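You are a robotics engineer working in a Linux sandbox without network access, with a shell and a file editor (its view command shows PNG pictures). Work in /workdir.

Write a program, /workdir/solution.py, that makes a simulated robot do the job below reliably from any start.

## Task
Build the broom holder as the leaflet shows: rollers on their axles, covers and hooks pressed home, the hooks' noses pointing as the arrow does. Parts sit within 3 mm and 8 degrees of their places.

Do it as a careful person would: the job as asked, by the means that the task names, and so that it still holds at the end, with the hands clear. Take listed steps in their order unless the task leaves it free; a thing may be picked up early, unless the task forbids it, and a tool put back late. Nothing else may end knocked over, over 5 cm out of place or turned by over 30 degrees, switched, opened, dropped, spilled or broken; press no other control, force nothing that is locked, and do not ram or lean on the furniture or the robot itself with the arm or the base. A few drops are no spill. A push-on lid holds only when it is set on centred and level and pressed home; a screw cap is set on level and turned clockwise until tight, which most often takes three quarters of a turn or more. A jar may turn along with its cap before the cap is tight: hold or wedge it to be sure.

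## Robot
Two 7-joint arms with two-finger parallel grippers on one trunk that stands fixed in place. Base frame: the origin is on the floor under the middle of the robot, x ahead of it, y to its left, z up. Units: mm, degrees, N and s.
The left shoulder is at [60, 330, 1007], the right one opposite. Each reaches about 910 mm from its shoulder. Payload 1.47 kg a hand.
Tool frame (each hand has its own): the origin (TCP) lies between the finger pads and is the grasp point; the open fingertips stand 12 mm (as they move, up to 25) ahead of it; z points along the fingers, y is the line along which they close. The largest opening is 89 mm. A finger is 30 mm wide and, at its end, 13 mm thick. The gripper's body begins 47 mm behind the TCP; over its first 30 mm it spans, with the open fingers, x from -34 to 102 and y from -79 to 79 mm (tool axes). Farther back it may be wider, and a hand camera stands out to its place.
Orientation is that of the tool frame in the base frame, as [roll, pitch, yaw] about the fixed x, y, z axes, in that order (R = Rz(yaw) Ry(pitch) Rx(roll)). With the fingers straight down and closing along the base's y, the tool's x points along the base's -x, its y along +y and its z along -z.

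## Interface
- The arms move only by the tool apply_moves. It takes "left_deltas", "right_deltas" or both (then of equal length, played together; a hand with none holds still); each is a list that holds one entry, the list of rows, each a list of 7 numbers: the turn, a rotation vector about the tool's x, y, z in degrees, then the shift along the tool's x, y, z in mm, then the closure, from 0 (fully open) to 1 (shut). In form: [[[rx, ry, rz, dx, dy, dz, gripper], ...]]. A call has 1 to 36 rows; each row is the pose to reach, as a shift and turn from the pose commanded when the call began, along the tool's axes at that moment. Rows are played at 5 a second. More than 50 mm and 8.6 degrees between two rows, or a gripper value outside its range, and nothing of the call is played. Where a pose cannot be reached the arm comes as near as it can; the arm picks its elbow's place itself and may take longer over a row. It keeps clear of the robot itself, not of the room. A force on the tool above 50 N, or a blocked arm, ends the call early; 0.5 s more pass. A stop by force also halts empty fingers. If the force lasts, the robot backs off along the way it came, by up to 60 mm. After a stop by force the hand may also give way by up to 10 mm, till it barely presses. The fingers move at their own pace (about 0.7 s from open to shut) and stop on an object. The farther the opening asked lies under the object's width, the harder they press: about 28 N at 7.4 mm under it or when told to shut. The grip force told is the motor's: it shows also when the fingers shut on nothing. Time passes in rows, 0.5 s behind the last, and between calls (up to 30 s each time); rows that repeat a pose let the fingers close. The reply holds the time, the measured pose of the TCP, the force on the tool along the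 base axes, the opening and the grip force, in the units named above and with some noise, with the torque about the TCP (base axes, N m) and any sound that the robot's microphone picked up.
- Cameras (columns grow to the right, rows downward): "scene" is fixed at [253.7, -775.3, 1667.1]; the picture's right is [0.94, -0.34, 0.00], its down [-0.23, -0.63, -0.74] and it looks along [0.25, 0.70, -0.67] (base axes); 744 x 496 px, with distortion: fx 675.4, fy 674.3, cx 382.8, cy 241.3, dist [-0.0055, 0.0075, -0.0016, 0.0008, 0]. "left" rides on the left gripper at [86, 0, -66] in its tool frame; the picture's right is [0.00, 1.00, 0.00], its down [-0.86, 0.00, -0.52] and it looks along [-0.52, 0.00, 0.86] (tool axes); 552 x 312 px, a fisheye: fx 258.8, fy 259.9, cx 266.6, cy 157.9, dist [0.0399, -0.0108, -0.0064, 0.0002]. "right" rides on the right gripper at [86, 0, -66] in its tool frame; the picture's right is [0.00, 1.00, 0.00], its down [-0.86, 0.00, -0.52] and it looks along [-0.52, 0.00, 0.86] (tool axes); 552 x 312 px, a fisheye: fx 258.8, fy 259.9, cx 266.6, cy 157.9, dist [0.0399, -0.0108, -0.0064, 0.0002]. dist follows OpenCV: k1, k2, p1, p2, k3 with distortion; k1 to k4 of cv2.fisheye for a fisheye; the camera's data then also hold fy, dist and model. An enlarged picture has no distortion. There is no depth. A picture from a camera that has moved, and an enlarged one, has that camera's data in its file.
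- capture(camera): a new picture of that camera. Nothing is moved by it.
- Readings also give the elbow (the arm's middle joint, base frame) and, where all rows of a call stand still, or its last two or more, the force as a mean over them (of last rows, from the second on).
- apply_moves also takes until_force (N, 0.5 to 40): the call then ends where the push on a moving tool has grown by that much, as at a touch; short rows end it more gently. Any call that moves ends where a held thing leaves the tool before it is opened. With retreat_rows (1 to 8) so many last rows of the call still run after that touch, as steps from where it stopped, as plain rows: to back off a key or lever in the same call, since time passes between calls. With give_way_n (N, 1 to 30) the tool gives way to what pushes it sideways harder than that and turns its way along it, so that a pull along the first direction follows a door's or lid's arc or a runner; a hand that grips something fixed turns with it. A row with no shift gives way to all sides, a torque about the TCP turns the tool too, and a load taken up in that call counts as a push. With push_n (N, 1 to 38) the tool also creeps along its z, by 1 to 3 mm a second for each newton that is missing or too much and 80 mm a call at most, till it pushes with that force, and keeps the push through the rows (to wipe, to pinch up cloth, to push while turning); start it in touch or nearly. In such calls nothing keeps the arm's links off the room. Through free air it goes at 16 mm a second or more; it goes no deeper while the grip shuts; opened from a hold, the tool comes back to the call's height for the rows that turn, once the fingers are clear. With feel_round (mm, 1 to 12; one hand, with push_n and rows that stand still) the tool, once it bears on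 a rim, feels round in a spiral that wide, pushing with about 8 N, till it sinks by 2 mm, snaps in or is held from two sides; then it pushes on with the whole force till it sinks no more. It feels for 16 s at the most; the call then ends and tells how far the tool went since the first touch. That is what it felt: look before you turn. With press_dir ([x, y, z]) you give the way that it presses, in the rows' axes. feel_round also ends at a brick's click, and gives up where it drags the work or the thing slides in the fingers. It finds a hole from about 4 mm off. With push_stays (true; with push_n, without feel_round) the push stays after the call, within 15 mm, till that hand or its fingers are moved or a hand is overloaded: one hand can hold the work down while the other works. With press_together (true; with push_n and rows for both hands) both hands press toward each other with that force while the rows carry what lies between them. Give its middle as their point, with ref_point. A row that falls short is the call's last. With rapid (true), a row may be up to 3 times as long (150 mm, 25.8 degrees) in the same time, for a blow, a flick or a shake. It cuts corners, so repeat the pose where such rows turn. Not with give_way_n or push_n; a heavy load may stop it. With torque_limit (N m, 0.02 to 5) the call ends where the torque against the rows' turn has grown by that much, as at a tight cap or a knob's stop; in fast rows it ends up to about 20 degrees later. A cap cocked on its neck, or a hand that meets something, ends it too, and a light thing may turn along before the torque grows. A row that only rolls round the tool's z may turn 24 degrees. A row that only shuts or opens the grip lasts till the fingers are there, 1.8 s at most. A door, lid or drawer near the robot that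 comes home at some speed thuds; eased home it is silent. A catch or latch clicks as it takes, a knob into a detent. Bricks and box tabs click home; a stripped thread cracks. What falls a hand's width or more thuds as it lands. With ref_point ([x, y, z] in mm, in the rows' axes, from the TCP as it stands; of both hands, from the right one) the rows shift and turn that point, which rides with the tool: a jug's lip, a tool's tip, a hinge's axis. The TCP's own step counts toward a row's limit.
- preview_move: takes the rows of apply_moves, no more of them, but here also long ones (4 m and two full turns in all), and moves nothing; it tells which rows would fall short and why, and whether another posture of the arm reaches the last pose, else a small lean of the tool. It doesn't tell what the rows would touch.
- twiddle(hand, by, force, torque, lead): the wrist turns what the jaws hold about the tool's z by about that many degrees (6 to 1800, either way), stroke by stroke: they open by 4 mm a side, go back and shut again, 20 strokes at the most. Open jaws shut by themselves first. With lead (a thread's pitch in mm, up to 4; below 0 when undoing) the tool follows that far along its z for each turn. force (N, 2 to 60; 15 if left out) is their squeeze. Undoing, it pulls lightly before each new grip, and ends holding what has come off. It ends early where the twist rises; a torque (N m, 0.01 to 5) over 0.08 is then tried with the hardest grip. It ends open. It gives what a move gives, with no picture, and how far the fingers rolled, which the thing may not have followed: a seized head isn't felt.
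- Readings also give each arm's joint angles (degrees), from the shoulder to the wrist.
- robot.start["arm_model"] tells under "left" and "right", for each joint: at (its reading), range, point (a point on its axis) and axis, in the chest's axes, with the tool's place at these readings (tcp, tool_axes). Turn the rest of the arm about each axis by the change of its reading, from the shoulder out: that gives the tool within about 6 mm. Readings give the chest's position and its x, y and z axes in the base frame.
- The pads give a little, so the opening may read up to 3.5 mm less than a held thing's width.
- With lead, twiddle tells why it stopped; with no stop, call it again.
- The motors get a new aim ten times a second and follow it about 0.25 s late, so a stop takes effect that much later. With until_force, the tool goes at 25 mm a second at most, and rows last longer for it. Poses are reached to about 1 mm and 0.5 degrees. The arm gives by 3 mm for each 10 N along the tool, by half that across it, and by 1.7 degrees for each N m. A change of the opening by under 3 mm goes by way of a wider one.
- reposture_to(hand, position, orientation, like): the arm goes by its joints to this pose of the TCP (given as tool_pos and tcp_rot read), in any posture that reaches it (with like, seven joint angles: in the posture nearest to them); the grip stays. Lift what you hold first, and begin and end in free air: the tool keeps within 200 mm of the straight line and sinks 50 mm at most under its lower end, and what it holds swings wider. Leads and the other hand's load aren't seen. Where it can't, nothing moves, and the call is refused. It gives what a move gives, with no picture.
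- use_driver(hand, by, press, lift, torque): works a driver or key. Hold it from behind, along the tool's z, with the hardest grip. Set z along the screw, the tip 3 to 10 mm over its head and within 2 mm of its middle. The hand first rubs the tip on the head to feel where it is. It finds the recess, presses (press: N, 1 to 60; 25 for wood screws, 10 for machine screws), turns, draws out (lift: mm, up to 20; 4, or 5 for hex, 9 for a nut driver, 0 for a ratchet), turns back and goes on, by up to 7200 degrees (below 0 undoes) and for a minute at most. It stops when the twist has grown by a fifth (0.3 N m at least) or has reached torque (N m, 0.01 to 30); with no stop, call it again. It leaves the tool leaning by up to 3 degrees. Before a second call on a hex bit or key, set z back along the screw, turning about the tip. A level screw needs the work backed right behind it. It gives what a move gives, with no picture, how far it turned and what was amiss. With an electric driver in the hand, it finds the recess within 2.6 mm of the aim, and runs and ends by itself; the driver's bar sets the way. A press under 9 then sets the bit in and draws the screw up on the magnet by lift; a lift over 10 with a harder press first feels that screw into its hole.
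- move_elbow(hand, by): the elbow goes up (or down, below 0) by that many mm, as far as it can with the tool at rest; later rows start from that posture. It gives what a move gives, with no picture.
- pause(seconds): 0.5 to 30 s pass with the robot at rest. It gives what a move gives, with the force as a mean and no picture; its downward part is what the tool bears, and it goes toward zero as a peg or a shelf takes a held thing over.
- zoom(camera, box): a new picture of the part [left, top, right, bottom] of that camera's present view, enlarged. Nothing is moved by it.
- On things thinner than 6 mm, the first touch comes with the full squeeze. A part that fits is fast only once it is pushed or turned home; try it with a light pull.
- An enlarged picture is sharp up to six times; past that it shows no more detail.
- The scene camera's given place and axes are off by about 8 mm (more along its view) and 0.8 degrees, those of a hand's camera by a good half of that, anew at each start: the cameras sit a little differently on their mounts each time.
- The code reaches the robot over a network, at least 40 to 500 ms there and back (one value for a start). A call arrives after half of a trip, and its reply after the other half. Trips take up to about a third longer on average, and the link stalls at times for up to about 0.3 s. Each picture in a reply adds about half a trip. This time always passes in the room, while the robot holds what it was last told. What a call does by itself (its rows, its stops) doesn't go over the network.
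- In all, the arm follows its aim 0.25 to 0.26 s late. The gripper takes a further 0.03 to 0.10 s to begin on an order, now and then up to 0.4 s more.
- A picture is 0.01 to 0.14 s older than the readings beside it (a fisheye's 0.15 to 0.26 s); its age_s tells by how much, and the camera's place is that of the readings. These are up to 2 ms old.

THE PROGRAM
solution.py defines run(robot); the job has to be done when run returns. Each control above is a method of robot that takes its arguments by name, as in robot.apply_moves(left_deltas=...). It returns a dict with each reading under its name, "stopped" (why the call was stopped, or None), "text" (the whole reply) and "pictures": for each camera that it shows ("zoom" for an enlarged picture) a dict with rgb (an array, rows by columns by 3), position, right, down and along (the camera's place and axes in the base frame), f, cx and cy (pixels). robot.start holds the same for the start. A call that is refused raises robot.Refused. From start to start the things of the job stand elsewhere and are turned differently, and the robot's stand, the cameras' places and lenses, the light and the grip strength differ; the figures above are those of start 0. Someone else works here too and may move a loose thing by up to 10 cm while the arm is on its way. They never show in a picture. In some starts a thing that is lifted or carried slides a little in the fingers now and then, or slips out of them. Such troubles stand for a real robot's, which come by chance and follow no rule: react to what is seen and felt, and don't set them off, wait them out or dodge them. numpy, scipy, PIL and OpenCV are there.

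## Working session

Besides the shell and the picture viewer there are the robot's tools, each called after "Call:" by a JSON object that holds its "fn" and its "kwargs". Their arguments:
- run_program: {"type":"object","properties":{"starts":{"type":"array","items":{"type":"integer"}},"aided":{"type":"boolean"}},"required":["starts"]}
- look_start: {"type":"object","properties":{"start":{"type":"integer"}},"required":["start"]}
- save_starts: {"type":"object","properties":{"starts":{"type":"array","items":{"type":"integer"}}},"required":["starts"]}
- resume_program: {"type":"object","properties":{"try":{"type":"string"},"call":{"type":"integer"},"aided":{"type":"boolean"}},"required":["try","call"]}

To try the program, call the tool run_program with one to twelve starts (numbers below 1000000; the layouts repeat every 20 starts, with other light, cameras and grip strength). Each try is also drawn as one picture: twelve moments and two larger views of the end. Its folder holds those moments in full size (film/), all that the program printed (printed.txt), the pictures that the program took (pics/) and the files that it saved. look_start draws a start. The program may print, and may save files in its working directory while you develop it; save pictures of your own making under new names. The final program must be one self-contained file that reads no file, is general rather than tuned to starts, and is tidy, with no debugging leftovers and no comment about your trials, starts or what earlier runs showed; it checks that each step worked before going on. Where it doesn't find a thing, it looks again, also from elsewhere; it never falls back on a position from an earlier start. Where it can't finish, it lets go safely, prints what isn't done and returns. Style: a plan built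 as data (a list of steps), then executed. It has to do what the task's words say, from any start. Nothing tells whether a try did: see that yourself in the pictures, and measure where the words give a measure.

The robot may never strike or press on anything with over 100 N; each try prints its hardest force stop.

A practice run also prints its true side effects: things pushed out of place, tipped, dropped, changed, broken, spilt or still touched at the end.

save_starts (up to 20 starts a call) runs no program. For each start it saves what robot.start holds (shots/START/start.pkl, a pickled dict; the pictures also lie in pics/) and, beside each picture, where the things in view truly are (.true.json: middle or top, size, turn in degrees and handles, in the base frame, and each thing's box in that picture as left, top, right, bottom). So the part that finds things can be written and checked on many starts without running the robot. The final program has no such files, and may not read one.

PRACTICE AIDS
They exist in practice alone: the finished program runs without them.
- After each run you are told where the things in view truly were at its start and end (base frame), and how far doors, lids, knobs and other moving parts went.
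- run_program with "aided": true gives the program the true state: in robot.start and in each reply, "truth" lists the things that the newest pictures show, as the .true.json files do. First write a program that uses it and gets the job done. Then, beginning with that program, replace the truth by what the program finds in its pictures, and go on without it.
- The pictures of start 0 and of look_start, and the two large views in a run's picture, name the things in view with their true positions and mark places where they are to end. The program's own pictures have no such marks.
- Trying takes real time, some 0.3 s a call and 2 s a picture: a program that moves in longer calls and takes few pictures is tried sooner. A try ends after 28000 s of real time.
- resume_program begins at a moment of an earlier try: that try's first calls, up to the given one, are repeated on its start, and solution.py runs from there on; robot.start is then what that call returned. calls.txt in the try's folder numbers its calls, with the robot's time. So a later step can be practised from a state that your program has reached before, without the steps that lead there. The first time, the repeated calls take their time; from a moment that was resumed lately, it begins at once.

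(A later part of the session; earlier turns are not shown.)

```bash
cd /workdir; cat src/40_arm.py src/30_bench.py
```

```text
# ---------------------------------------------------------------- the arms

class Setback(Exception):
    """A move or a check did not come out as it should."""


Posture = namedtuple("Posture", "lean bearing twist stretch bend last_joint elbow links")
UPPER_ARM, FOREARM, WRIST_OFFSET, WRIST_TO_TCP, LINK_RADIUS = 297.7, 351.2, 76.0, 247.0, 52.0


class Arm:
    def __init__(self, robot, readings, name):
        self.robot, self.readings, self.name = robot, readings, name
        chest = pose(np.transpose(readings["chest axes"]), readings["chest position"])
        self.shoulder = apply(chest, readings["arm_model"][name]["point"][0])
        self.side = 1 if name == "left" else -1
        self.parking = moved(leaning(0, 15), self.shoulder + [330, 120 * self.side, -20])
        self.mount, self.closure = CAMERA_MOUNT, 0.0
        self.other = None
        self.load = None        # the Fit of the held part, in the tool's frame
        self.snaps = 0          # how often the present part has been heard to snap under this hand

    def order(self, control, **arguments):
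        try:
            reply = getattr(self.robot, control)(**arguments)
        except self.robot.Refused as refusal:
            raise Setback(f"{control} is refused: {refusal}") from refusal
        self.readings.update(reply)
        self.snaps += bool(re.search("heard:.*snap", reply["text"]))
        return reply

    def read(self, what):
        return self.readings[f"{self.name}_{what}"]

    @property
    def tool(self):
        return pose(Rotation.from_euler("xyz", self.read("tcp_rot"), degrees=True).as_matrix(), self.read("tool_pos"))

    @property
    def opening(self):
        return float(np.clip(self.read("grip_width"), 0, FULL_OPENING))

    @property
    def boxes(self):
        """The hand and what it holds."""
        boxes = hand_boxes(self.opening, self.opening)
        if self.load:
            held = apply(self.load.pose, self.load.shape.vertices)
            boxes = np.concatenate([boxes, [(held.min(0), held.max(0))]])
        return boxes

    @property
    def parked(self):
        return self.miss(self.parking) < 30

    def posture(self, tools):
        """How the arm stands, with its elbow up, at each of a stack of tool poses."""
        z = tools[:, :3, 2]
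        flange = tools[:, :3, 3] - WRIST_TO_TCP * z - self.shoulder
        outward = offset = unit(flange * [1, 1, 0])
        for _ in range(4):
            wrist = flange - WRIST_OFFSET * offset
            stretch, outward = np.linalg.norm(wrist, axis=1), unit(wrist * [1, 1, 0])
            rise = np.arcsin(wrist[:, 2] / stretch) + np.arccos(np.clip(
                (UPPER_ARM ** 2 + stretch ** 2 - FOREARM ** 2) / (2 * UPPER_ARM * stretch), -1, 1))
            elbow = UPPER_ARM * (np.cos(rise)[:, None] * outward + np.sin(rise)[:, None] * Z)
            slope = np.arctan2(dot(wrist - elbow, outward), (elbow - wrist)[:, 2]) - np.radians(12.8)
            forearm = np.sin(slope)[:, None] * outward - np.cos(slope)[:, None] * Z
            offset = unit(forearm - dot(forearm, z)[:, None] * z)
        lean, bearing = swing(-Z, z), np.arctan2(flange[:, 1], flange[:, 0])
        x = Rotation.from_rotvec(lean).apply(tools[:, :3, 0], inverse=True)
        twist = (np.arctan2(x[:, 1], x[:, 0]) - bearing + np.pi) % (2 * np.pi) - np.pi
        links = np.concatenate([np.linspace(elbow, wrist, 9, axis=1), flange[:, None]], axis=1)
        return Posture(lean, np.degrees(bearing), np.degrees(twist), stretch,
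                       np.degrees(slope - np.arctan2(dot(z, outward), -z[:, 2])), angle(offset, tools[:, :3, 0]),
                       elbow + self.shoulder, links + self.shoulder)

    def effort(self, tools, steepest=62):
        """How awkward the poses are for this arm; infinite out of reach and where the wrist would flip."""
        p = self.posture(tools)
        lean, twist = np.degrees(np.linalg.norm(p.lean, axis=1)), np.maximum(np.abs(p.twist), p.last_joint)
        cost = ((np.maximum(p.stretch - 560, 0) / 50) ** 2 + (np.maximum(330 - p.stretch, 0) / 70) ** 2
                + (twist / 125) ** 4 + (lean / 55) ** 2 + (np.maximum(32 - p.bend, 0) / 18) ** 2)
        return np.where((p.stretch < 622) & (p.stretch > 240) & (twist < 150) & (lean < steepest) & (p.bend > 10),
                        cost, np.inf)

    def gap(self, tools, boxes):
        """How far the arm, with its hand at each of these poses, stays from the other arm."""
        other = self.other
        mine, theirs = self.posture(tools).links, other.posture(other.tool[None]).links[0]
        return np.min([box_distance(other.boxes, apply(inv(other.tool) @ tools, box_skin(boxes, 25))).min(1),
                       box_distance(other.boxes, apply(inv(other.tool), mine)).min(1) - LINK_RADIUS - 20,
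                       box_distance(boxes, apply(inv(tools), theirs)).min(1) - LINK_RADIUS - 20,
                       np.linalg.norm(mine[:, :, None] - theirs, axis=3).min((1, 2)) - 2 * LINK_RADIUS - 20], axis=0)

    def ease(self, way, boxes):
        """1 if the arm follows the poses with room to spare, less where it is stretched or near the other arm.

        It may be as near as it is at the ends of the way, but has to draw away in between."""
        gaps, stretch = self.gap(way, boxes), self.posture(way).stretch
        gone = np.r_[0, np.cumsum(np.linalg.norm(np.diff(way[:, :3, 3], axis=0), axis=1))]
        wanted = np.clip(np.minimum(gaps[0] + gone / 10, gaps[-1] + (gone[-1] - gone) / 10), 4, 22)
        return min(np.min(gaps / wanted), 1 - (stretch.max() - max(622, stretch[0])) / 30, 1)

    def way(self, start, target, pace):
        """Poses from start to target that turn the wrist the way round that it can go."""
        lean, bearing, twist = self.posture(np.array([start, target]))[:3]
        if abs(twist[0]) > 155:
            twist[0] += 360 * np.round((self.side * self.read("joint angles")[6] - twist[0]) / 360)
        yaw = bearing + twist
        turning = np.hypot(np.degrees(np.linalg.norm(lean[1] - lean[0])), yaw[1] - yaw[0])
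        count = int(max(np.linalg.norm((target - start)[:3, 3]) / pace, turning / pace * 5)) + 2
        u = np.linspace(0, 1, count)[:, None]
        rotations = Rotation.from_rotvec(lean[0] + u * (lean[1] - lean[0])).as_matrix()
        return np.array([pose(R @ leaning(a, 0)[:3, :3], p) for R, a, p in zip(
            rotations, np.linspace(*yaw, count), np.linspace(start[:3, 3], target[:3, 3], count))])

    def play(self, targets, opening=None, pace=45, hold=2, **options):
        """Goes straight through the poses; tells why it was stopped, if it was."""
        if opening is not None:
            self.closure = float(np.clip(1 - opening / FULL_OPENING, 0, 1))
        here, steps = self.tool, []
        for target in targets:
            step = step_of(inv(here) @ target)
            count = int(max(np.linalg.norm(step[:3]) / pace, np.linalg.norm(step[3:]) / 8.2)) + 1
            steps += [here @ nudge(step * (k + 1) / count) for k in range(count)]
            here = target
        now, later = (steps + [here] * hold, []) if len(steps) + hold <= 36 else (steps[:30], steps[30:])
        rows = [[*np.roll(step_of(inv(self.tool) @ T), 3).tolist(), self.closure] for T in now]
        reply = self.order("apply_moves", **{self.name + "_deltas": [rows]}, **options)
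        if later and not reply["stopped"] and self.miss(now[-1]) < 15:
            return self.play(later, None, pace, hold, **options)
        return reply["stopped"]

    def miss(self, target):
        """How far the tool is from a pose, a degree counting as a mm."""
        return np.linalg.norm(step_of(inv(self.tool) @ target))

    def settle(self, target, within=1.3):
        for _ in range(4):
            if self.play([target], pace=10) or self.miss(target) < within:
                break
        if self.miss(target) > 3:
            raise Setback(f"the {self.name} hand does not get to its place")

    def back_off(self):
        """A short move up and back, or whichever way leads clear of the other arm."""
        ways = sphere_directions(200)[:100]
        gaps = [self.gap(np.array([moved(self.tool, step * way) for way in ways]), self.boxes) for step in (20, 40)]
        way = ways[np.argmax(np.minimum(gaps, 30).sum(0) + 4 * ways @ (2 * Z - self.tool[:3, 2]))]
        self.play([moved(self.tool, 40 * way)], pace=15)

    def feel_in(self, direction, force):
        """Feels for a hole with what the hand holds, pushes it in and eases off."""
        self.play([self.tool], feel_round=4, push_n=force, press_dir=(direction @ self.tool[:3, :3]).tolist())

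    def raise_elbow(self):
        if np.linalg.norm(self.posture(self.tool[None]).elbow - self.read("elbow")) > 100:
            with contextlib.suppress(Setback):
                self.order("move_elbow", hand=self.name, by=200)

    def reposture(self, target):
        """Goes to a pose by the joints, into a plain posture; only for use in free air."""
        self.order("reposture_to", hand=self.name, position=target[:3, 3].tolist(), like=[0, -30, 0, 140, 0, 55, 0],
                   orientation=Rotation.from_matrix(target[:3, :3]).as_euler("xyz", degrees=True).tolist())

    def grip(self, opening):
        self.play([self.tool], opening, hold=4)

    def look(self, point=None, radius=0):
        """An enlarged picture round a point, or of the middle of all that the camera sees."""
        lens = self.readings["lenses"][self.name]
        height, width = lens["rgb"].shape[:2]
        middle, half = np.array([width, height]) / 2, height / 2
        if point is not None:
            p = apply(inv(self.tool @ self.mount), point)
            off_axis = np.radians(angle(p, Z))
            bent = off_axis * (1 + lens["dist"][0] * off_axis ** 2)
            middle = [lens["cx"], lens["cy"]] + lens["f"] * bent * unit(p[:2])
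            half = np.clip(lens["f"] * radius / np.linalg.norm(p), 46, height / 2)
            middle = np.clip(middle, half, [width - half, height - half])
        box = [int(round(v)) for v in (*(middle - half), *(middle + half))]
        picture = self.order("zoom", camera=self.name, box=box)["pictures"]["zoom"]
        return View(picture, self, [(arm.tool, hand_boxes(arm.opening, arm.opening)) for arm in (self, self.other)])

    def aimed(self, point, distance, yaw, lean, up=5, aside=0):
        """The tool's pose that shows a point so many degrees above and beside the picture's middle."""
        ray = unit(np.array([np.tan(np.radians(aside)), -np.tan(np.radians(up)), 1]))
        attitude = leaning(yaw, lean)
        return moved(attitude, point - apply(attitude @ CAMERA_MOUNT, distance * ray))

    def bearing(self, point):
        return np.degrees(np.arctan2(*(point - self.shoulder)[1::-1]))


# ---------------------------------------------------------------- the bench

TABLE = -12.0
KIT = [  # x range, y range and top of each box, in the rail's frame
    (-155, 65, -370, 370, 0),                                                           # board
    (-53, 53, -88, 88, 6), (-25, 25, -153, 153, 6),                                     # frame round the rail
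    (-39, 25, 195, 255, 14), (-39, 25, 280, 340, 14), (-30, -3, -345, -195, 14),        # wooden stands
    (-40, 40, -140, 140, 8),                                                            # rail
    *[(-34, -18, y - 8, y + 8, 20) for y in (124, 0, -124)],                            # sockets
    *[(x - 5, x + 5, y - 5, y + 5, 32) for x in (22, -6) for y in (33, -99)],           # tubes
    *[(5, 11, y - 3, y + 3, 30) for y in (53.5, -78.5)],                                # axles
    *[(-18, 34, y - 7, y + 6, 32) for y in (94, -38)],                                  # walls
    (142, 390, 60, 420, 55), (72, 390, 432, 700, 130)]                                  # baskets
POST = (86, 104, 268, 412, 6)    # lies loose between the board and the baskets
SEARCHED = np.array([(-200, -560, TABLE + 2), (122, 560, 44)])


def carve(views, colour, rail, region, pitch, known):
    """The cells of a region (rail's frame) that show a colour in the pictures, apart from known parts."""
    cells = grid(*[np.arange(a, b, pitch) for a, b in zip(*region)])
    shown, bare = np.zeros((2, len(cells)), np.int8)
    for view in views:
        mask = np.float32(view.map(colour) > LEVELS[colour])
        explained = np.zeros_like(mask)
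        for fit in known:
            grow = 2 * int(1.5 * view.scale(fit.pose[:3, 3]) + 1) + 1
            for piece in fit.shape.pieces:
                hull = cv2.convexHull(view.project(apply(fit.pose, piece)).astype(np.int32))
                cv2.polylines(cv2.fillConvexPoly(explained, hull, 1), [hull], True, 1, grow)
        alive = np.flatnonzero(bare < 2)
        pixels = view.project(apply(rail, cells[alive]))
        clear = view.clear(pixels)
        shown[alive] += clear & (sample(mask * (1 - explained), pixels) > 0.3)
        bare[alive] += clear & (sample(cv2.dilate(mask, np.ones((3, 3))), pixels) < 0.3)
    return cells[(shown >= 2) & (3 * bare <= shown - 1)]


class Bench:
    """What stands on the table, as maps of heights in the rail's frame with 1 mm cells."""
    CORNER, SIZE = np.array([-350, -750]), (750, 1500)

    def __init__(self, rail):
        self.rail, self.mounted = rail, []
        self.loose = {colour: np.zeros((0, 3)) for colour in LEVELS}
        x, y = np.indices(self.SIZE) + self.CORNER[:, None, None]
        self.leaflet = np.float32(np.where(y < 40, np.clip(2 * (x - 92), TABLE, 280), TABLE))
        self.lay_out(POST)

    def lay_out(self, post):
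        self.kit, self.post = np.full(self.SIZE, TABLE, np.float32), post
        for *sides, top in (*KIT, post):
            x0, x1, y0, y1 = np.round(sides - np.repeat(self.CORNER, 2)).astype(int)
            self.kit[x0:x1 + 1, y0:y1 + 1] = np.maximum(self.kit[x0:x1 + 1, y0:y1 + 1], top)
        self.floor = cv2.erode(np.minimum(self.kit, 0), np.ones((9, 9)))
        self.update()

    def check_post(self, fit):
        """If a part is seen where the post should be, the post has rolled away toward the baskets."""
        place, (near, _, *ends, top) = inv(self.rail) @ fit.pose, self.post
        axis = grid([near + 9], np.linspace(*ends, 50), [top - 9])
        if fit.shape.distance(apply(inv(place), axis)).min() < 4:
            near = apply(place, fit.shape.vertices)[:, 0].max() + 1
            self.lay_out((near, near + 40, *ends, top))

    def update(self):
        def stamped(image, things):
            image, points = image.copy(), np.vstack([np.zeros((0, 3)), *things])
            np.maximum.at(image, tuple(np.round(points[:, :2] - self.CORNER).astype(int).T), points[:, 2])
            return image

        def grown(image, radius):
            return cv2.dilate(image, cv2.getStructuringElement(cv2.MORPH_ELLIPSE, (2 * radius + 1,) * 2))

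        built = stamped(self.kit, [apply(inv(self.rail) @ fit.pose, fit.shape.skin) for fit in self.mounted])
        self.built = cv2.morphologyEx(built, cv2.MORPH_CLOSE, np.ones((3, 3)))
        heights = stamped(self.built, [points + Z for points in self.loose.values()])
        self.tight = grown(heights, 2)
        self.easy = np.maximum(grown(heights, 5), self.leaflet)
        self.wide = np.maximum(grown(heights, 11), self.leaflet)

    def height_over(self, heights, points):
        """How high points of the rail's frame are above a map."""
        cells = np.clip(points[..., :2] - self.CORNER + 0.5, 0, np.array(self.SIZE) - 1).astype(int)
        return points[..., 2] - heights[cells[..., 0], cells[..., 1]]

    def hides(self, eye, points):
        """Whether the kit or a mounted part stands between an eye and the points."""
        eye, points = apply(inv(self.rail), eye), apply(inv(self.rail), points)
        rays = points[..., None, :] + unit(eye - points)[..., None, :] * np.arange(1, 60, 2.0)[:, None]
        return np.any(self.height_over(self.built, rays) < -1.5, axis=-1)

    def room(self, heights, poses, points):
        """For each pose, how far above a map the lowest of the points that it carries is."""
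        poses = inv(self.rail) @ poses
        return np.concatenate([self.height_over(heights, apply(poses[i:i + 200], points)).min(1)
                               for i in range(0, len(poses), 200)] + [[]])

    def note_loose(self, views, region, pitch, known=()):
        """Renews what is known of the loose things in a region."""
        for colour, old in self.loose.items():
            cells = carve(views, colour, self.rail, region, pitch, self.mounted + list(known))
            cells = cells[self.height_over(self.kit, cells) > 1]
            outside = np.any((old[:, :2] < region[0, :2]) | (old[:, :2] > region[1, :2]), axis=1)
            self.loose[colour] = np.vstack([old[outside], cells])
        self.update()

    def spots(self, colour):
        """The middles (rail's frame) of the loose things of a colour, and how broad they are."""
        points = self.loose[colour]
        cells = tuple(np.round(points[:, :2] - self.CORNER).astype(int).T)
        plan = np.zeros(self.SIZE, np.uint8)
        plan[cells] = 1
        plan = cv2.dilate(plan, np.ones((5, 5)))
        _, labels, stats, _ = cv2.connectedComponentsWithStats(plan)
        breadth = 2 * cv2.distanceTransform(plan, cv2.DIST_L2, 5)[cells]
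        return [(points[labels[cells] == i].mean(0), breadth[labels[cells] == i].max())
                for i, area in enumerate(stats[:, 4]) if i and area > 150]

    def note_part(self, fit):
        """Counts a part among the loose things."""
        colour = fit.shape.colour
        self.loose[colour] = np.vstack([self.loose[colour], apply(inv(self.rail) @ fit.pose, fit.shape.skin)])
        self.update()

    def note_mounted(self, fit):
        """Counts a part as built in, and no longer among the loose things."""
        loose = self.loose[fit.shape.colour]
        self.loose[fit.shape.colour] = loose[fit.shape.distance(apply(inv(fit.pose) @ self.rail, loose)) > 8]
        self.mounted.append(fit)
        self.update()

    def free_places(self):
        """Places on the board in front of the rail with as little as may be near them."""
        poses = np.array([self.rail @ shift(-100, y) for y in range(-300, 301, 20)])
        free = [self.room(self.tight, poses, grid(np.arange(-40, 41, 4.0), np.arange(-r, r + 1, 4.0), [0])) > -1
                for r in (56, 44, 32)]
        chosen = []
        for i in np.argsort(np.abs(np.linspace(-0.3, 0.3, len(poses))) - np.sum(free, 0)):
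            if (free[2][i] or not chosen) and all(abs(i - j) > 3 for j in chosen):
                chosen.append(i)
        return poses[chosen[:5]]
```

```bash
cd /workdir; ./build.sh final; awk 'length>120' solution.py | wc -l; grep -nE 'note\(|keep\(|DEV|truth|open\(|#dev' solution.py; cp solution.py final_025.py; python -m pyflakes solution.py 2>&1 | head; cat src/10_shapes.py src/15_hand.py src/25_parts.py
```

```text
1636 solution.py
0
python3.13: No module named pyflakes


# ---------------------------------------------------------------- the parts

def prism(corners, low, high, bevel):
    """Vertices of a convex polygon drawn out along z, with bevelled ends."""
    corners = np.asarray(corners, float)
    before = unit(corners - np.roll(corners, 1, 0))
    after = np.roll(before, -1, 0)
    inward = (before + after)[:, ::-1] * [-1, 1] / (1 + np.sum(before * after, 1, keepdims=True))
    return np.vstack([np.c_[corners + inset * inward, np.full(len(corners), z)] for inset, z in
                      ((bevel, low), (0, low + bevel), (0, high - bevel), (bevel, high))])


def arc(x, y, radius, first, last, count):
    a = np.radians(np.linspace(first, last, count))
    return np.c_[x + radius * np.cos(a), y + radius * np.sin(a)]


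def disc(x, y, radius, count=16):
    return arc(x, y, radius, 0, 360 - 360 / count, count)


def oblong(x, y, bevel):
    a, b = x - bevel, y - bevel
    return [(x, b), (a, y), (-a, y), (-x, b), (-x, -b), (-a, -y), (a, -y), (x, -b)]


def sphere_directions(count):
    z, a = 1 - (2 * np.arange(count) + 1) / count, np.arange(count) * np.pi * (3 - 5 ** 0.5)
    return np.c_[np.sqrt(1 - z * z) * np.cos(a), np.sqrt(1 - z * z) * np.sin(a), z]


def outline(pieces, project, spacing):
    """Points of the part on its outline in a picture, and the outward normals there."""
    rings = []
    for piece in pieces:
        pixels = project(piece)
        order = cv2.convexHull(pixels.astype(np.float32), returnPoints=False)[:, 0]
        sides = np.roll(pixels[order], -1, 0) - pixels[order]
        rings.append((piece[order], pixels[order], sides, unit(sides[:, ::-1] * [1, -1])))
    points, normals = [], []
    for ring in rings:
        corners, pixels, sides, outward = ring
        lengths = np.linalg.norm(sides, axis=1) + 1e-9
        ends = np.cumsum(lengths)
        at = np.arange(spacing / 2, ends[-1], spacing)
        i = np.searchsorted(ends, at)
        u = (1 - (ends[i] - at) / lengths[i])[:, None]
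        beside = pixels[i] + u * sides[i] + 0.3 * spacing * outward[i]
        free = np.ones(len(i), bool)
        for other in rings:
            if other is not ring:
                free &= (beside @ other[3].T - np.sum(other[1] * other[3], 1)).max(1) > 0
        points.append((corners[i] + u * (np.roll(corners, -1, 0)[i] - corners[i]))[free])
        normals.append(outward[i][free])
    return np.vstack(points), np.vstack(normals)


class Shape:
    """A part as convex pieces, in the frame that it has on the rail."""
    DIRECTIONS = sphere_directions(400)

    def __init__(self, name, colour, pieces, round_=False):
        self.name, self.colour, self.pieces, self.round = name, colour, pieces, round_
        self.vertices = np.vstack(pieces)
        self.middle = (self.vertices.min(0) + self.vertices.max(0)) / 2
        self.faces = [ConvexHull(piece).equations for piece in pieces]
        low, high = self.vertices.min(0), self.vertices.max(0)
        cells = grid(*[np.linspace(a + 0.1, b - 0.1, int((b - a) / 1.2)) for a, b in zip(low, high)])
        depth = self.distance(cells)
        self.skin = np.random.default_rng(0).permutation(cells[(depth < 0) & (depth > -1.3)])
        rings = [self.ring(d) for d in self.DIRECTIONS]
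        self.rings, self.ring_normals = np.array([r[0] for r in rings]), np.array([r[1] for r in rings])
        self.ring_lengths = np.array([r[2] for r in rings])
        axes = Rotation.from_rotvec(swing(Z, sphere_directions(120)))
        spins = [0] if round_ else np.arange(0, 360, 20)
        self.attitudes = np.vstack([(axes * Rotation.from_euler("z", s, True)).as_matrix() for s in spins])

    def distance(self, points):
        """Roughly how far outside the part the points lie (below 0 inside)."""
        return np.min([(points @ f[:, :3].T + f[:, 3]).max(-1) for f in self.faces], axis=0)

    def ring(self, direction, count=40):
        """The outline as seen from afar along a direction."""
        axes = Rotation.from_rotvec(swing(Z, direction)).as_matrix()[:, :2]
        points, normals = outline(self.pieces, lambda p: p @ axes, 1.0)
        pick = np.linspace(0, len(points) - 1, count).astype(int)
        return points[pick], normals[pick] @ axes.T, len(points)


ROLLER = Shape("roller", "orange", [prism(disc(0, 0, 13.45, 32), 0, 21.9, 0.8)], round_=True)
COVER = Shape("cover", "green", [
    prism(np.vstack([arc(11.2, 20.2, 11.8, 0, 90, 7), arc(-11.2, 20.2, 11.8, 90, 180, 7),               # plate
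                     arc(-19, -5, 4, 180, 270, 4), arc(19, -5, 4, 270, 360, 4)]), 0, 10.1, 1.3),
    *[prism(disc(x, 0, 3, 10), -9, 1, 0.9) for x in (-14, 14)]])                                        # pegs
HOOK = Shape("hook", "green", [
    prism(oblong(3.9, 3.9, 0.5), 0, 12.1, 1.2),                                                         # peg
    prism(oblong(6.9, 6.9, 0.5), 10.1, 13.8, 0.5),                                                      # collar
    prism(oblong(4.3, 5.8, 0.5), 12.8, 44.2, 0.3),                                                      # stem
    apply(turn(X, 90), prism([(-4.3, 37.1), (4.3, 37.1), (20.8, 44.3), (20.8, 48.6), (0, 46.3),         # nose
                              (-4.3, 44.2)], -6, 6, 0.5))])


# ---------------------------------------------------------------- the hand's shape

FULL_OPENING = 89.0
BODY = np.array([[(-34, -53, -150), (34, 53, -45)],         # housing
                 [(-57, -18, -119), (-34, 18, -79)],        # box on its back
                 [(72, -16, -100), (102, 16, -63)],         # camera
                 [(34, -16, -125), (111, 16, -76)],         # the camera's bracket
                 [(-45, -52, -300), (45, 52, -150)]], float)


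def fingertips(opening):
    """How far the fingertips stand ahead of the TCP; they swing forward as they close."""
    return np.sqrt(54.7 ** 2 - (opening / 2 - 9.5) ** 2) - 29.7


def hand_boxes(width, opening):
    """The hand as boxes in the tool's frame, fingers first, these anywhere from width to opening apart."""
    tip, back, inner, outer = fingertips(width), fingertips(opening), width / 2, opening / 2
    side = np.array([[(-15, inner, back - 38), (15, outer + 13, tip)],
                     [(-16, inner + 2, back - 62), (16, outer + 22, tip - 38)],
                     [(-10, inner + 10, back - 95), (10, outer + 44, tip - 58)]])
    other = np.sort(side * [1, -1, 1], axis=1)
    return np.concatenate([side[:1], other[:1], side[1:], other[1:], BODY])


def box_skin(boxes, pitch):
    points = []
    for low, high in boxes:
        cells = grid(*[np.linspace(a, b, int(np.ceil((b - a) / pitch)) + 1) for a, b in zip(low, high)])
        points.append(cells[np.any((cells == low) | (cells == high), axis=1)])
    return np.vstack(points)


def box_distance(boxes, points):
    beyond = np.abs(points[..., None, :] - boxes.mean(1)) - (boxes[:, 1] - boxes[:, 0]) / 2
    return np.linalg.norm(np.maximum(beyond, 0), axis=-1).min(-1)


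def boxes_hide(boxes, eye, points):
    """Whether the straight lines from eye to the points pass through a box."""
    way = (points - eye)[..., None, None, :]
    crossings = (boxes - eye) / np.where(np.abs(way) < 1e-9, 1e-9, way)
    enter, leave = crossings.min(-2).max(-1), crossings.max(-2).min(-1)
    return np.any((enter < leave) & (enter > 0.15) & (enter < 1), axis=-1)


# ---------------------------------------------------------------- finding parts

Fit = namedtuple("Fit", "shape pose support")    # support: the share of its outline that the pictures bear out
REACHES = (4, 3, 2, 1.2, 1.2)                    # how far from the outline each round of a fit looks for edges
FAR_REACHES = (6, *REACHES)


def soft_mask(view, colour, centre):
    """How surely each pixel shows a part of that colour, judged against the surroundings of centre."""
    tint, scale = view.map(colour), view.scale(centre)
    around = sample(tint, view.project(centre) + scale * grid(*[np.arange(-40, 41, 2.0)] * 2))
    peak = np.percentile(around, 97)
    level = np.clip((peak + max(np.median(around), 0.2)) / 2, *{"green": (0.5, 0.75), "orange": (0.6, 1.05)}[colour])
    return np.clip((tint - level) / 0.3 + 0.5, 0, 1)


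def contrast(shape, rotations, middles, views, masks, gap):
    """For each pose, how much more of the part's colour lies just inside its outline than outside."""
    total = np.zeros(middles.shape[:2])
    for view, mask in zip(views, masks):
        camera = view.pose
        entry = np.argmax((unit(middles[:, 0] - camera[:3, 3])[:, None] @ rotations)[:, 0] @ shape.DIRECTIONS.T, 1)
        ring = (shape.rings[entry] - shape.middle) @ rotations.transpose(0, 2, 1) + middles[:, :1]
        normals = shape.ring_normals[entry] @ rotations.transpose(0, 2, 1)
        pixels = view.project(middles)
        offsets = (pixels - pixels[:, :1])[:, :, None].astype(np.float32)
        inner, outer = (sample(mask, view.project(ring + side * gap * normals).astype(np.float32)[:, None] + offsets)
                        for side in (-1, 1))
        total += (inner - 0.8 * outer - 0.2).mean(2) * shape.ring_lengths[entry, None] ** 0.5
    return total / len(views)


def guesses(shape, views, masks, centre, ground, spread):
    """The few most promising poses of a part that rests near centre."""
    blurred = [cv2.GaussianBlur(m, (0, 0), 1.5 * v.scale(centre)) for v, m in zip(views, masks)]
    rotations = shape.attitudes
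    below = -((shape.vertices - shape.middle) @ rotations[:, 2].T).min(0)
    offsets = grid(*[np.arange(-spread, spread + 1, 5.0)] * 2, [0])
    middles = np.r_[centre[:2], ground] + offsets + below[:, None, None] * Z
    scores = contrast(shape, rotations, middles, views, blurred, 2.5)
    top = np.argsort(-scores.max(1))[:40]
    rotations, middles = rotations[top], middles[top, scores[top].argmax(1)]
    rng = np.random.default_rng(0)
    sharp = [cv2.GaussianBlur(m, (0, 0), 0.6 * v.scale(centre)) for v, m in zip(views, masks)]
    for k, size in enumerate(0.84 ** np.arange(14)):
        steps = rng.normal(size=(len(rotations), 30, 6)) * size * [2.5, 2.5, 4, 0.15, 0.15, 0.15]
        steps[:, 0] = 0
        trials = Rotation.from_rotvec(steps[..., 3:].reshape(-1, 3)).as_matrix() @ np.repeat(rotations, 30, 0)
        places = (middles[:, None] + steps[..., :3]).reshape(-1, 1, 3)
        scores = contrast(shape, trials, places, views, blurred if k < 6 else sharp, 2.5 if k < 6 else 1.2)
        scores = scores.reshape(-1, 30)
        rank = np.argsort(-scores.max(1))[:max(12, 40 - 4 * k)]
        best = (scores.argmax(1) + 30 * np.arange(len(scores)))[rank]
        rotations, middles = trials[best], places[best, 0]
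    poses = []
    for R, middle in zip(rotations, middles):
        T = pose(R, middle - R @ shape.middle)
        if all(apart(shape, T, other) > 5 for other in poses):
            poses.append(T)
    return poses[:3]


def apart(shape, A, B):
    """The farthest that a point of the part moves from pose A to pose B."""
    if shape.round:
        tilt = angle(A[:3, 2], B[:3, 2])
        return np.linalg.norm(apply(A, shape.middle) - apply(B, shape.middle)) + min(tilt, 180 - tilt) / 4
    return np.linalg.norm(apply(A, shape.vertices) - apply(B, shape.vertices), axis=1).max()


def find_edges(shape, T, view, bench, reach):
    """Outline points, their normals, the edge found along each normal, and its strength."""
    scale = view.scale(apply(T, shape.middle))
    points, normals = outline(shape.pieces, lambda p: view.project(apply(T, p)), 1.5 * scale)
    pixels = view.project(apply(T, points))
    keep = view.holds(pixels, 4) & ~view.hides(apply(T, points)) & ~bench.hides(view.pose[:3, 3], apply(T, points))
    points, normals, pixels = points[keep], normals[keep], pixels[keep]
    pitch = max(0.5, 0.12 * scale)
    side, half = max(3, int(1.2 * scale / pitch)), max(3, int(reach * scale / pitch))
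    at = np.arange(-half - side, half + side + 1) * pitch
    lines = pixels[:, None] + at[:, None] * normals[:, None]
    sums = np.cumsum(np.clip(sample(view.map(shape.colour), lines), 0.1, 1.3), 1)
    inner, outer = (sums[:, side:-side] - sums[:, :-2 * side]) / side, (sums[:, 2 * side:] - sums[:, side:-side]) / side
    colours = np.sqrt(sample(view.map("colours"), lines))
    sharp = np.linalg.norm(colours[:, side + 2:len(at) - side + 2] - colours[:, side - 2:-side - 2], axis=2)
    strength = np.clip(inner - outer, 0, 0.6) * np.clip((inner - 0.3) / 0.3, 0, 1) * np.sqrt(sharp)
    at = at[side:-side]
    ranked = strength * np.exp(-0.3 * (at / at[-1]) ** 2)
    weights = np.maximum(ranked - 0.8 * ranked.max(1, keepdims=True), 0) + 1e-9
    weights *= np.abs(np.arange(len(at)) - ranked.argmax(1)[:, None]) < 4
    offset = weights @ at / weights.sum(1)
    return points, normals, pixels + offset[:, None] * normals, np.minimum(strength.max(1) / 0.2, 1)


def refine(shape, T, views, bench, slack=(30, 30, 30, 40, 40, 40), frame=None, reaches=REACHES):
    """Fits the part's outline to the pictures' edges; slack is how far it may stray along frame's axes."""
    if not views:
        return Fit(shape, T, 0.0)
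    frame = pose(place=apply(T, shape.middle)) if frame is None else frame
    local, x = inv(frame) @ T, np.zeros(6)
    for reach in reaches:
        found = [find_edges(shape, frame @ nudge(x) @ local, view, bench, reach) for view in views]
        cameras = [view.pose for view in views]
        scales = [view.scale(apply(T, shape.middle)) for view in views]
        strength = np.concatenate([f[3] for f in found])

        def misses(step):
            P = frame @ nudge(step) @ local
            return np.concatenate([np.sum((v.project(apply(P, f[0]), c) - f[2]) * f[1], 1) / s
                                   for v, c, s, f in zip(views, cameras, scales, found)])

        miss = misses(x)
        J = np.array([misses(x + 0.01 * d) - miss for d in np.eye(6)]).T / 0.01
        step, stiffness = np.zeros(6), np.diag(1 / np.square(slack))
        for _ in range(4):
            w = strength ** 2 / (1 + ((miss + J @ step) / (0.25 * reach)) ** 2) / 0.6 ** 2
            step = -np.linalg.solve(J.T * w @ J + stiffness, J.T @ (w * miss) + stiffness @ x)
        x = x + step
    if len(strength) < 20:
        return Fit(shape, T, 0.0)
    return Fit(shape, frame @ nudge(x) @ local, np.mean(strength * np.exp(-(misses(x) / 0.8) ** 2)))
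```

```bash
cd /workdir; cat src/20_rail.py
```

```text
# ---------------------------------------------------------------- pictures

CAMERA_MOUNT = shift(86, 0, -66) @ turn(Y, -31.1) @ turn(Z, 90)


class View:
    """An enlarged picture of a hand camera; hands are the poses and boxes of its own hand and the other."""

    def __init__(self, picture, arm, hands):
        self.rgb, self.f = picture["rgb"], picture["f"]
        self.centre = np.array([picture["cx"], picture["cy"]])
        self.arm, self.hands, self.tool, self.maps = arm, hands, hands[0][0], {}

    @property
    def pose(self):
        return self.tool @ self.arm.mount

    def project(self, points, camera=None):
        camera = self.pose if camera is None else camera
        p = (np.asarray(points) - camera[:3, 3]) @ camera[:3, :3]
        return p[..., :2] / np.maximum(p[..., 2:], 1) * self.f + self.centre

    def ray(self, pixels):
        p = (np.asarray(pixels, float) - self.centre) / self.f
        return unit(np.concatenate([p, np.ones_like(p[..., :1])], -1) @ self.pose[:3, :3].T)

    def scale(self, point):
        """Pixels for each mm at that point."""
        camera = self.pose
        return self.f / max((point - camera[:3, 3]) @ camera[:3, 2], 1)

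    def holds(self, pixels, border=2):
        size = np.array(self.rgb.shape[1::-1])
        return np.all((pixels > border) & (pixels < size - 1 - border), -1)

    def hides(self, points):
        """Whether a hand is in the way."""
        eye = self.pose[:3, 3]
        return np.any([boxes_hide(boxes, apply(inv(T), eye), apply(inv(T), points)) for T, boxes in self.hands], 0)

    def clear(self, pixels):
        """Whether these pixels are in the picture and look past the hands."""
        if "clear" not in self.maps:
            rays = self.ray(grid(*[np.arange(0, max(self.rgb.shape) + 8, 8.0)] * 2)[:, ::-1])
            free = ~self.hides(self.pose[:3, 3] + 400 * rays)
            self.maps["clear"] = cv2.erode(np.float32(free).reshape(int(len(free) ** 0.5), -1), np.ones((3, 3)))
        return self.holds(pixels) & (sample(self.maps["clear"], pixels / 8) > 0.5)

    def map(self, name):
        if name not in self.maps:
            r, g, b = cv2.split(cv2.GaussianBlur(self.rgb.astype(np.float32), (0, 0), 0.6))
            self.maps[name] = MAPS[name](r, g, b)
            if name == "orange":    # bridges the glare on a roller's ribs
                kernel = cv2.getStructuringElement(cv2.MORPH_ELLIPSE, (2 * int(self.f / 120) + 1,) * 2)
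                self.maps[name] = cv2.morphologyEx(self.maps[name], cv2.MORPH_CLOSE, kernel)
        return self.maps[name]


def slopes(r, g, b):
    grey = (r + g + b) / 24
    return cv2.merge([cv2.Sobel(grey, cv2.CV_32F, 1, 0), cv2.Sobel(grey, cv2.CV_32F, 0, 1)])


MAPS = {
    "slopes": slopes,
    "colours": lambda r, g, b: cv2.merge([r, g, b]),
    "wood": lambda r, g, b: np.clip((r - b) / (r + b + 10) / 0.12 - 0.4, 0, 1) * (r > 0.97 * g),
    "grey": lambda r, g, b: np.clip(2 - np.ptp([r, g, b], axis=0) / (g + 10) / 0.2, 0, 1),
    "green": lambda r, g, b: (2 * g - r - b) / (g + 8),
    "orange": lambda r, g, b: 2.6 * (r - g) / (r + 35),
}
LEVELS = {"green": 0.6, "orange": 0.8}


# ---------------------------------------------------------------- finding the rail

def ring_edges(radius, z):
    a = np.radians(np.arange(0, 360, 12))
    return np.c_[radius * np.cos(a), radius * np.sin(a), 0 * a + z, -np.sin(a), np.cos(a), 0 * a]


def polygon_edges(corners, z, count=8):
    corners = np.c_[corners, np.full(len(corners), z)]
    return np.array([np.r_[a + u * (b - a), unit(b - a)] for a, b in zip(corners, np.roll(corners, -1, 0))
                     for u in np.linspace(0.15, 0.85, count)])


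def square_edges(half, z):
    return polygon_edges(half * np.array([[1, 1], [-1, 1], [-1, -1], [1, -1]]), z)


# The rail's frame lies on the board under its middle, with x along the arrow.
# A mark is a point of the rail and the edges round it (places and directions).
Mark = namedtuple("Mark", "point edges")
TUBE_EDGES = np.vstack([ring_edges(5.7, 0), ring_edges(4.4, 0), ring_edges(3.2, -1.3)])
SQUARE_EDGES = np.vstack([square_edges(8.1, 0), square_edges(5.4, 0), square_edges(4.15, -1.3)])
MARKS = ([Mark(np.array([x, y, 32.0]), TUBE_EDGES) for y in (33, -99) for x in (22, -6)]
         + [Mark(np.array([-26.0, y, 19.8]), SQUARE_EDGES) for y in (124, 0, -124)]
         + [Mark(np.array([24.3, 0.2, 8.3]), polygon_edges([[8.3, 0], [-4.3, 9.2], [-4.3, -9.2]], 0, 20))])
Sighting = namedtuple("Sighting", "view point pixel score")
RAIL_SLACK, MOUNT_SLACK = (30, 30, 30, 0.1, 0.1, 10), (4, 4, 4, 0.4, 0.4, 0.4)


def match_strip(views, height, yaws):
    """How well a grey strip of the rail's size amid wood is seen at a height, and its pose."""
    xs, ys = np.arange(300, 1000, 2.0), np.arange(-600, 600, 2.0)
    points = grid(xs, ys, [height + 12])
    sums, count = np.zeros((2, len(points)), np.float32), np.full(len(points), 1e-3, np.float32)
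    for view in views:
        pixels = view.project(points)
        seen = view.clear(pixels)
        sums += [sample(view.map(name), pixels) * seen for name in ("wood", "grey")]
        count += seen
    wood, grey = (sums / count).reshape(2, len(xs), len(ys))
    cells = grid(*[np.arange(-160, 161, 2.0)] * 2, [0])
    best = (-1, None, None)
    for yaw in yaws:
        beyond = (np.abs(apply(turn(Z, -yaw), cells)[:, :2]) - [40, 140]).max(1).reshape(161, 161)
        inside, rim = np.float32(beyond < -2), np.float32((beyond > 2) & (beyond < 16))
        match = (cv2.filter2D(grey * (1 - wood), -1, inside / inside.sum(), borderType=cv2.BORDER_CONSTANT)
                 * cv2.filter2D(wood, -1, rim / rim.sum(), borderType=cv2.BORDER_CONSTANT))
        i, j = np.unravel_index(match.argmax(), match.shape)
        if match[i, j] > best[0]:
            best = (match[i, j], yaw, shift(xs[i], ys[j], height) @ turn(Z, yaw))
    return best


def rough_rail(views, near_height):
    """How well the rail is seen in wide pictures, and roughly where."""
    yaw = match_strip(views, near_height, range(-90, 90, 3))[1]
    heights = near_height + np.arange(-90, 91, 10)
    matches = np.array([match_strip(views, height, [yaw])[0] for height in heights])
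    height = np.average(heights, weights=np.maximum(matches - matches.max() + 0.1, 0))
    return match_strip(views, height, yaw + np.arange(-3, 4))[::2]


def mark_scores(view, rail, mark, offsets):
    """How well the picture's edges follow a mark's, for each offset in pixels."""
    points = apply(rail, mark.point + mark.edges[:, :3])
    pixels = view.project(points)
    along = unit(view.project(points + 0.1 * mark.edges[:, 3:] @ rail[:3, :3].T) - pixels).astype(np.float32)
    g = sample(view.map("slopes"), pixels + offsets[:, None])
    across = np.abs(g[..., 0] * along[:, 1] - g[..., 1] * along[:, 0])
    lengthwise = np.abs(g[..., 0] * along[:, 0] + g[..., 1] * along[:, 1])
    return (np.sqrt(across + 1) - np.sqrt(lengthwise + 1)).mean(1)


def sight_marks(view, rail, reach):
    """Finds the marks up to reach mm from where they are expected: first as one pattern, then each."""
    marks = [m for m in MARKS if view.holds(view.project(apply(rail, m.point + m.edges[:, :3]))).all()]
    if not marks:
        return []
    pixels = view.project(apply(rail, [m.point for m in marks]))
    scale = view.scale(apply(rail, np.mean([m.point for m in marks], 0)))
    span = int(reach * scale) + 2
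    steps = np.arange(-span, span + 1.0)
    offsets = grid(steps, steps)
    maps = [cv2.dilate(np.minimum(mark_scores(view, rail, m, offsets), 1.5).reshape(len(steps), -1)
                       .astype(np.float32), np.ones((3, 3))) for m in marks]
    arms = pixels - pixels.mean(0)
    best = (-np.inf, None)
    for grow, spin in grid(*[np.linspace(-1, 1, 2 * (span // 4) + 3) * reach / 250] * 2):
        spread = grow * arms + spin * arms[:, ::-1] * [-1, 1]
        total = sum(sample(m, (offsets + d + span)[:, ::-1]) for m, d in zip(maps, spread))
        if total.max() > best[0]:
            best = (total.max(), offsets[total.argmax()] + spread)
    found = []
    for mark, pixel, offset in zip(marks, pixels, best[1]):
        for width, count in ((max(3, scale), 13), (0.5, 11)):
            near = offset + grid(*[np.linspace(-width, width, count)] * 2)
            scores = mark_scores(view, rail, mark, near)
            offset = near[scores.argmax()]
        if scores.max() > 1.2:
            found.append(Sighting(view, mark.point, pixel + offset, scores.max()))
    return found


def fit_rail(sightings, rail, rail_slack=RAIL_SLACK):
    """The rail's pose and the camera's mount that explain the sightings."""
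    tools = np.array([s.view.tool for s in sightings])
    points = np.array([s.point for s in sightings])
    seen = np.array([(s.pixel - s.view.centre) / s.view.f for s in sightings])

    def misses(x):
        cameras = tools @ CAMERA_MOUNT @ nudge(x[6:])
        p = np.einsum("nji,nj->ni", cameras[:, :3, :3], apply(rail @ nudge(x), points) - cameras[:, :3, 3])
        return (p[:, :2] / p[:, 2:] - seen) * 250

    def residuals(x, soft):
        miss = misses(x) / 0.25
        weight = (1 + np.sum(miss ** 2, 1, keepdims=True) / soft ** 2) ** -0.4
        return np.r_[(miss * weight).ravel(), x / np.r_[rail_slack, MOUNT_SLACK]]

    x = np.zeros(12)
    for soft in (20, 2):
        x = least_squares(residuals, x, args=(soft,), method="lm").x
    return rail @ nudge(x), CAMERA_MOUNT @ nudge(x[6:])
```

Call:
{"fn": "run_program", "kwargs": {"starts": [600,601,602,603,604,605,606,607]}}

```text
start 600: the program ran to its end; ended at 918 s after 409 calls; force stops 0; side effects: none; picture: runs/025_start600/film.png
truly, at the start (base frame, mm): orange roller middle [494.0, 348.0, 773.0], turned -32.0 degrees; orange roller middle [638.0, 200.0, 773.0], turned -74.0 degrees; green roller cover middle [697.0, 250.0, 768.0], turned 17.0 degrees; green roller cover middle [538.0, 423.0, 756.0], turned 177.0 degrees; green hook middle [549.0, -201.0, 769.0], turned -8.0 degrees; green hook middle [674.0, -210.0, 769.0], turned -146.0 degrees; green hook middle [677.0, -253.0, 769.0], turned -72.0 degrees; holder kit board middle [595.0, 20.0, 763.0], turned -90.0 degrees; holder rail middle [640.0, 20.0, 778.0], turned -90.0 degrees
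truly, at the end (base frame, mm): orange roller middle [647.0, 73.0, 781.0], turned -134.0 degrees; orange roller middle [647.0, -59.0, 781.0], turned -70.0 degrees; green roller cover middle [647.0, 63.0, 795.0], turned -90.0 degrees; green roller cover middle [647.0, -69.0, 795.0], turned -90.0 degrees; green hook middle [620.0, 143.0, 797.0], turned -89.0 degrees; green hook middle [620.0, -105.0, 796.0], turned -88.0 degrees; green hook middle [621.0, 19.0, 797.0], turned -91.0 degrees; bell foot middle [732.0, 471.0, 781.0], turned -91.0 degrees; white post middle [735.0, 360.0, 759.0], turned -178.0 degrees
the left cover pressed home: the part is not in the fingers

start 601: the program ran to its end; ended at 920 s after 383 calls; force stops 0; side effects: none; picture: runs/025_start601/film.png
truly, at the start (base frame, mm): orange roller middle [738.0, 372.0, 773.0], turned -179.0 degrees; orange roller middle [722.0, 286.0, 773.0], turned -119.0 degrees; green roller cover middle [533.0, 287.0, 763.0], turned -68.0 degrees; green roller cover middle [558.0, 417.0, 756.0], turned 146.0 degrees; green hook middle [558.0, -197.0, 769.0], turned 34.0 degrees; green hook middle [614.0, -31.0, 769.0], turned 88.0 degrees; green hook middle [719.0, -315.0, 769.0], turned -123.0 degrees; white post middle [785.0, 360.0, 759.0], turned -178.0 degrees; bell foot middle [782.0, 471.0, 781.0], turned -91.0 degrees; holder kit board middle [645.0, 20.0, 763.0], turned -90.0 degrees; holder rail middle [690.0, 20.0, 778.0], turned -90.0 degrees
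truly, at the end (base frame, mm): orange roller middle [698.0, 75.0, 781.0], turned 57.0 degrees; orange roller middle [699.0, -57.0, 781.0], turned 67.0 degrees; green roller cover middle [698.0, -67.0, 795.0], turned -90.0 degrees; green roller cover middle [698.0, 65.0, 795.0], turned -89.0 degrees; green hook middle [672.0, 21.0, 796.0], turned -88.0 degrees; green hook middle [670.0, 145.0, 797.0], turned -91.0 degrees; green hook middle [672.0, -103.0, 796.0], turned -87.0 degrees; bell foot middle [782.0, 471.0, 781.0], turned -91.0 degrees

start 602: the program ran to its end; ended at 915 s after 423 calls; force stops 0; side effects: none; picture: runs/025_start602/film.png
truly, at the start (base frame, mm): orange roller middle [623.0, 295.0, 773.0], turned 72.0 degrees; orange roller middle [771.0, 260.0, 766.0], turned -103.0 degrees; green roller cover middle [538.0, 464.0, 768.0], turned -148.0 degrees; green roller cover middle [792.0, 353.0, 765.0], turned -55.0 degrees; green hook middle [536.0, 98.0, 769.0], turned -132.0 degrees; green hook middle [738.0, -175.0, 769.0], turned -29.0 degrees; green hook middle [613.0, -67.0, 769.0], turned -133.0 degrees; holder kit board middle [645.0, 120.0, 763.0], turned -90.0 degrees; holder rail middle [690.0, 120.0, 778.0], turned -90.0 degrees
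truly, at the end (base frame, mm): orange roller middle [697.0, 173.0, 781.0], turned -20.0 degrees; orange roller middle [697.0, 42.0, 781.0], turned -172.0 degrees; green roller cover middle [697.0, 164.0, 794.0], turned -91.0 degrees; green roller cover middle [697.0, 32.0, 794.0], turned -90.0 degrees; green hook middle [670.0, 243.0, 796.0], turned -90.0 degrees; green hook middle [671.0, -5.0, 796.0], turned -87.0 degrees; green hook middle [670.0, 119.0, 796.0], turned -90.0 degrees
the right roller on its axle: the part is no longer where it was

start 603: the program ran to its end; ended at 1003 s after 454 calls; force stops 0; side effects: none; picture: runs/025_start603/film.png
truly, at the start (base frame, mm): orange roller middle [536.0, 133.0, 773.0], turned -20.0 degrees; orange roller middle [523.0, 425.0, 773.0], turned -21.0 degrees; green roller cover middle [644.0, 455.0, 763.0], turned -18.0 degrees; green roller cover middle [553.0, 321.0, 768.0], turned -43.0 degrees; green hook middle [654.0, -285.0, 769.0], turned 67.0 degrees; green hook middle [575.0, -57.0, 771.0], turned -29.0 degrees; green hook middle [512.0, -54.0, 769.0], turned 124.0 degrees; holder kit board middle [595.0, 70.0, 763.0], turned -90.0 degrees; holder rail middle [640.0, 70.0, 778.0], turned -90.0 degrees; holder leaflet middle [838.0, -134.0, 883.0], turned -87.0 degrees
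truly, at the end (base frame, mm): orange roller middle [649.0, -7.0, 781.0], turned -28.0 degrees; orange roller middle [648.0, 125.0, 781.0], turned -125.0 degrees; green roller cover middle [648.0, 115.0, 794.0], turned -89.0 degrees; green roller cover middle [649.0, -17.0, 794.0], turned -90.0 degrees; green hook middle [622.0, -53.0, 796.0], turned -91.0 degrees; green hook middle [621.0, 195.0, 796.0], turned -90.0 degrees; green hook middle [622.0, 70.0, 796.0], turned -91.0 degrees; bell foot middle [732.0, 521.0, 781.0], turned -91.0 degrees; white post middle [735.0, 410.0, 759.0], turned -178.0 degrees
the right hook pressed home: the part is not in the fingers
the right hook pressed home: the part is not in the fingers

start 604: the program ran to its end; ended at 1113 s after 493 calls; force stops 0; side effects: none; picture: runs/025_start604/film.png
truly, at the start (base frame, mm): orange roller middle [560.0, 335.0, 773.0], turned -158.0 degrees; orange roller middle [559.0, -2.0, 773.0], turned 39.0 degrees; green roller cover middle [683.0, 253.0, 773.0], turned -94.0 degrees; green roller cover middle [525.0, 107.0, 768.0], turned 90.0 degrees; green hook middle [584.0, -361.0, 769.0], turned -43.0 degrees; green hook middle [672.0, -335.0, 769.0], turned 146.0 degrees; green hook middle [526.0, -105.0, 769.0], turned 64.0 degrees; holder kit board middle [595.0, -30.0, 763.0], turned -90.0 degrees; holder rail middle [640.0, -30.0, 778.0], turned -90.0 degrees; white post middle [735.0, 310.0, 759.0], turned -178.0 degrees
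truly, at the end (base frame, mm): orange roller middle [647.0, 23.0, 781.0], turned -107.0 degrees; orange roller middle [647.0, -109.0, 781.0], turned 171.0 degrees; green roller cover middle [647.0, 13.0, 794.0], turned -90.0 degrees; green roller cover middle [647.0, -119.0, 795.0], turned -90.0 degrees; green hook middle [620.0, -155.0, 797.0], turned -88.0 degrees; green hook middle [620.0, -31.0, 796.0], turned -89.0 degrees; green hook middle [620.0, 93.0, 797.0], turned -89.0 degrees; bell foot middle [732.0, 421.0, 781.0], turned -91.0 degrees; white post middle [735.0, 310.0, 759.0], turned -178.0 degrees
the right cover pressed home: the part is not in the fingers
the middle hook pressed home: the fingers do not close on the part as they should

start 605: the program ran to its end; ended at 1072 s after 403 calls; force stops 0; side effects: none; picture: runs/025_start605/film.png
truly, at the start (base frame, mm): orange roller middle [688.0, 100.0, 773.0], turned -69.0 degrees; orange roller middle [570.0, -40.0, 773.0], turned -23.0 degrees; green roller cover middle [586.0, 241.0, 773.0], turned 104.0 degrees; green roller cover middle [611.0, 113.0, 774.0], turned -56.0 degrees; green hook middle [607.0, -441.0, 769.0], turned -175.0 degrees; green hook middle [661.0, -260.0, 769.0], turned 0.0 degrees; green hook middle [682.0, -307.0, 769.0], turned 22.0 degrees; holder kit board middle [595.0, -80.0, 763.0], turned -90.0 degrees; holder rail middle [640.0, -80.0, 778.0], turned -90.0 degrees; white post middle [735.0, 260.0, 759.0], turned -178.0 degrees
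truly, at the end (base frame, mm): orange roller middle [648.0, -25.0, 781.0], turned 13.0 degrees; orange roller middle [649.0, -158.0, 781.0], turned 77.0 degrees; green roller cover middle [648.0, -35.0, 794.0], turned -89.0 degrees; green roller cover middle [649.0, -167.0, 794.0], turned -90.0 degrees; green hook middle [624.0, -203.0, 797.0], turned -89.0 degrees; green hook middle [621.0, 45.0, 797.0], turned -89.0 degrees; green hook middle [622.0, -79.0, 796.0], turned -89.0 degrees; bell foot middle [732.0, 371.0, 781.0], turned -91.0 degrees
the left cover pressed home: the part is no longer where it was

start 606: the program ran to its end; ended at 885 s after 377 calls; force stops 0; side effects: none; picture: runs/025_start606/film.png
truly, at the start (base frame, mm): orange roller middle [708.0, 142.0, 773.0], turned -62.0 degrees; orange roller middle [546.0, -65.0, 773.0], turned -175.0 degrees; green roller cover middle [783.0, 184.0, 756.0], turned 102.0 degrees; green roller cover middle [574.0, 23.0, 768.0], turned 162.0 degrees; green hook middle [625.0, -191.0, 769.0], turned -161.0 degrees; green hook middle [542.0, -151.0, 769.0], turned -151.0 degrees; green hook middle [636.0, -388.0, 769.0], turned 21.0 degrees; holder kit board middle [645.0, -30.0, 763.0], turned -90.0 degrees; holder rail middle [690.0, -30.0, 778.0], turned -90.0 degrees; bell foot middle [787.0, 706.0, 781.0], turned -91.0 degrees
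truly, at the end (base frame, mm): orange roller middle [697.0, 22.0, 781.0], turned -90.0 degrees; orange roller middle [697.0, -110.0, 781.0], turned -5.0 degrees; green roller cover middle [697.0, -120.0, 794.0], turned -90.0 degrees; green roller cover middle [697.0, 12.0, 794.0], turned -90.0 degrees; green hook middle [670.0, -32.0, 797.0], turned -89.0 degrees; green hook middle [669.0, 92.0, 796.0], turned -90.0 degrees; green hook middle [671.0, -157.0, 797.0], turned -88.0 degrees; bell foot middle [782.0, 421.0, 781.0], turned -91.0 degrees

start 607: the program ran to its end; ended at 953 s after 391 calls; force stops 0; side effects: none; picture: runs/025_start607/film.png
truly, at the start (base frame, mm): orange roller middle [638.0, 467.0, 761.0], turned 6.0 degrees; orange roller middle [721.0, 286.0, 762.0], turned -83.0 degrees; green roller cover middle [528.0, 468.0, 756.0], turned 110.0 degrees; green roller cover middle [555.0, 304.0, 768.0], turned 135.0 degrees; green hook middle [515.0, -208.0, 769.0], turned 7.0 degrees; green hook middle [511.0, 59.0, 769.0], turned -65.0 degrees; green hook middle [680.0, -253.0, 769.0], turned -73.0 degrees; holder kit board middle [595.0, 70.0, 763.0], turned -90.0 degrees; holder rail middle [640.0, 70.0, 778.0], turned -90.0 degrees; holder leaflet middle [852.0, -130.0, 883.0], turned -98.0 degrees
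truly, at the end (base frame, mm): orange roller middle [649.0, 124.0, 781.0], turned -179.0 degrees; orange roller middle [649.0, -8.0, 781.0], turned -11.0 degrees; green roller cover middle [649.0, 115.0, 794.0], turned -90.0 degrees; green roller cover middle [649.0, -17.0, 794.0], turned -91.0 degrees; green hook middle [622.0, 71.0, 796.0], turned -88.0 degrees; green hook middle [622.0, 195.0, 797.0], turned -92.0 degrees; green hook middle [623.0, -53.0, 796.0], turned -89.0 degrees; bell foot middle [732.0, 521.0, 781.0], turned -91.0 degrees; white post middle [735.0, 410.0, 759.0], turned -178.0 degrees
```

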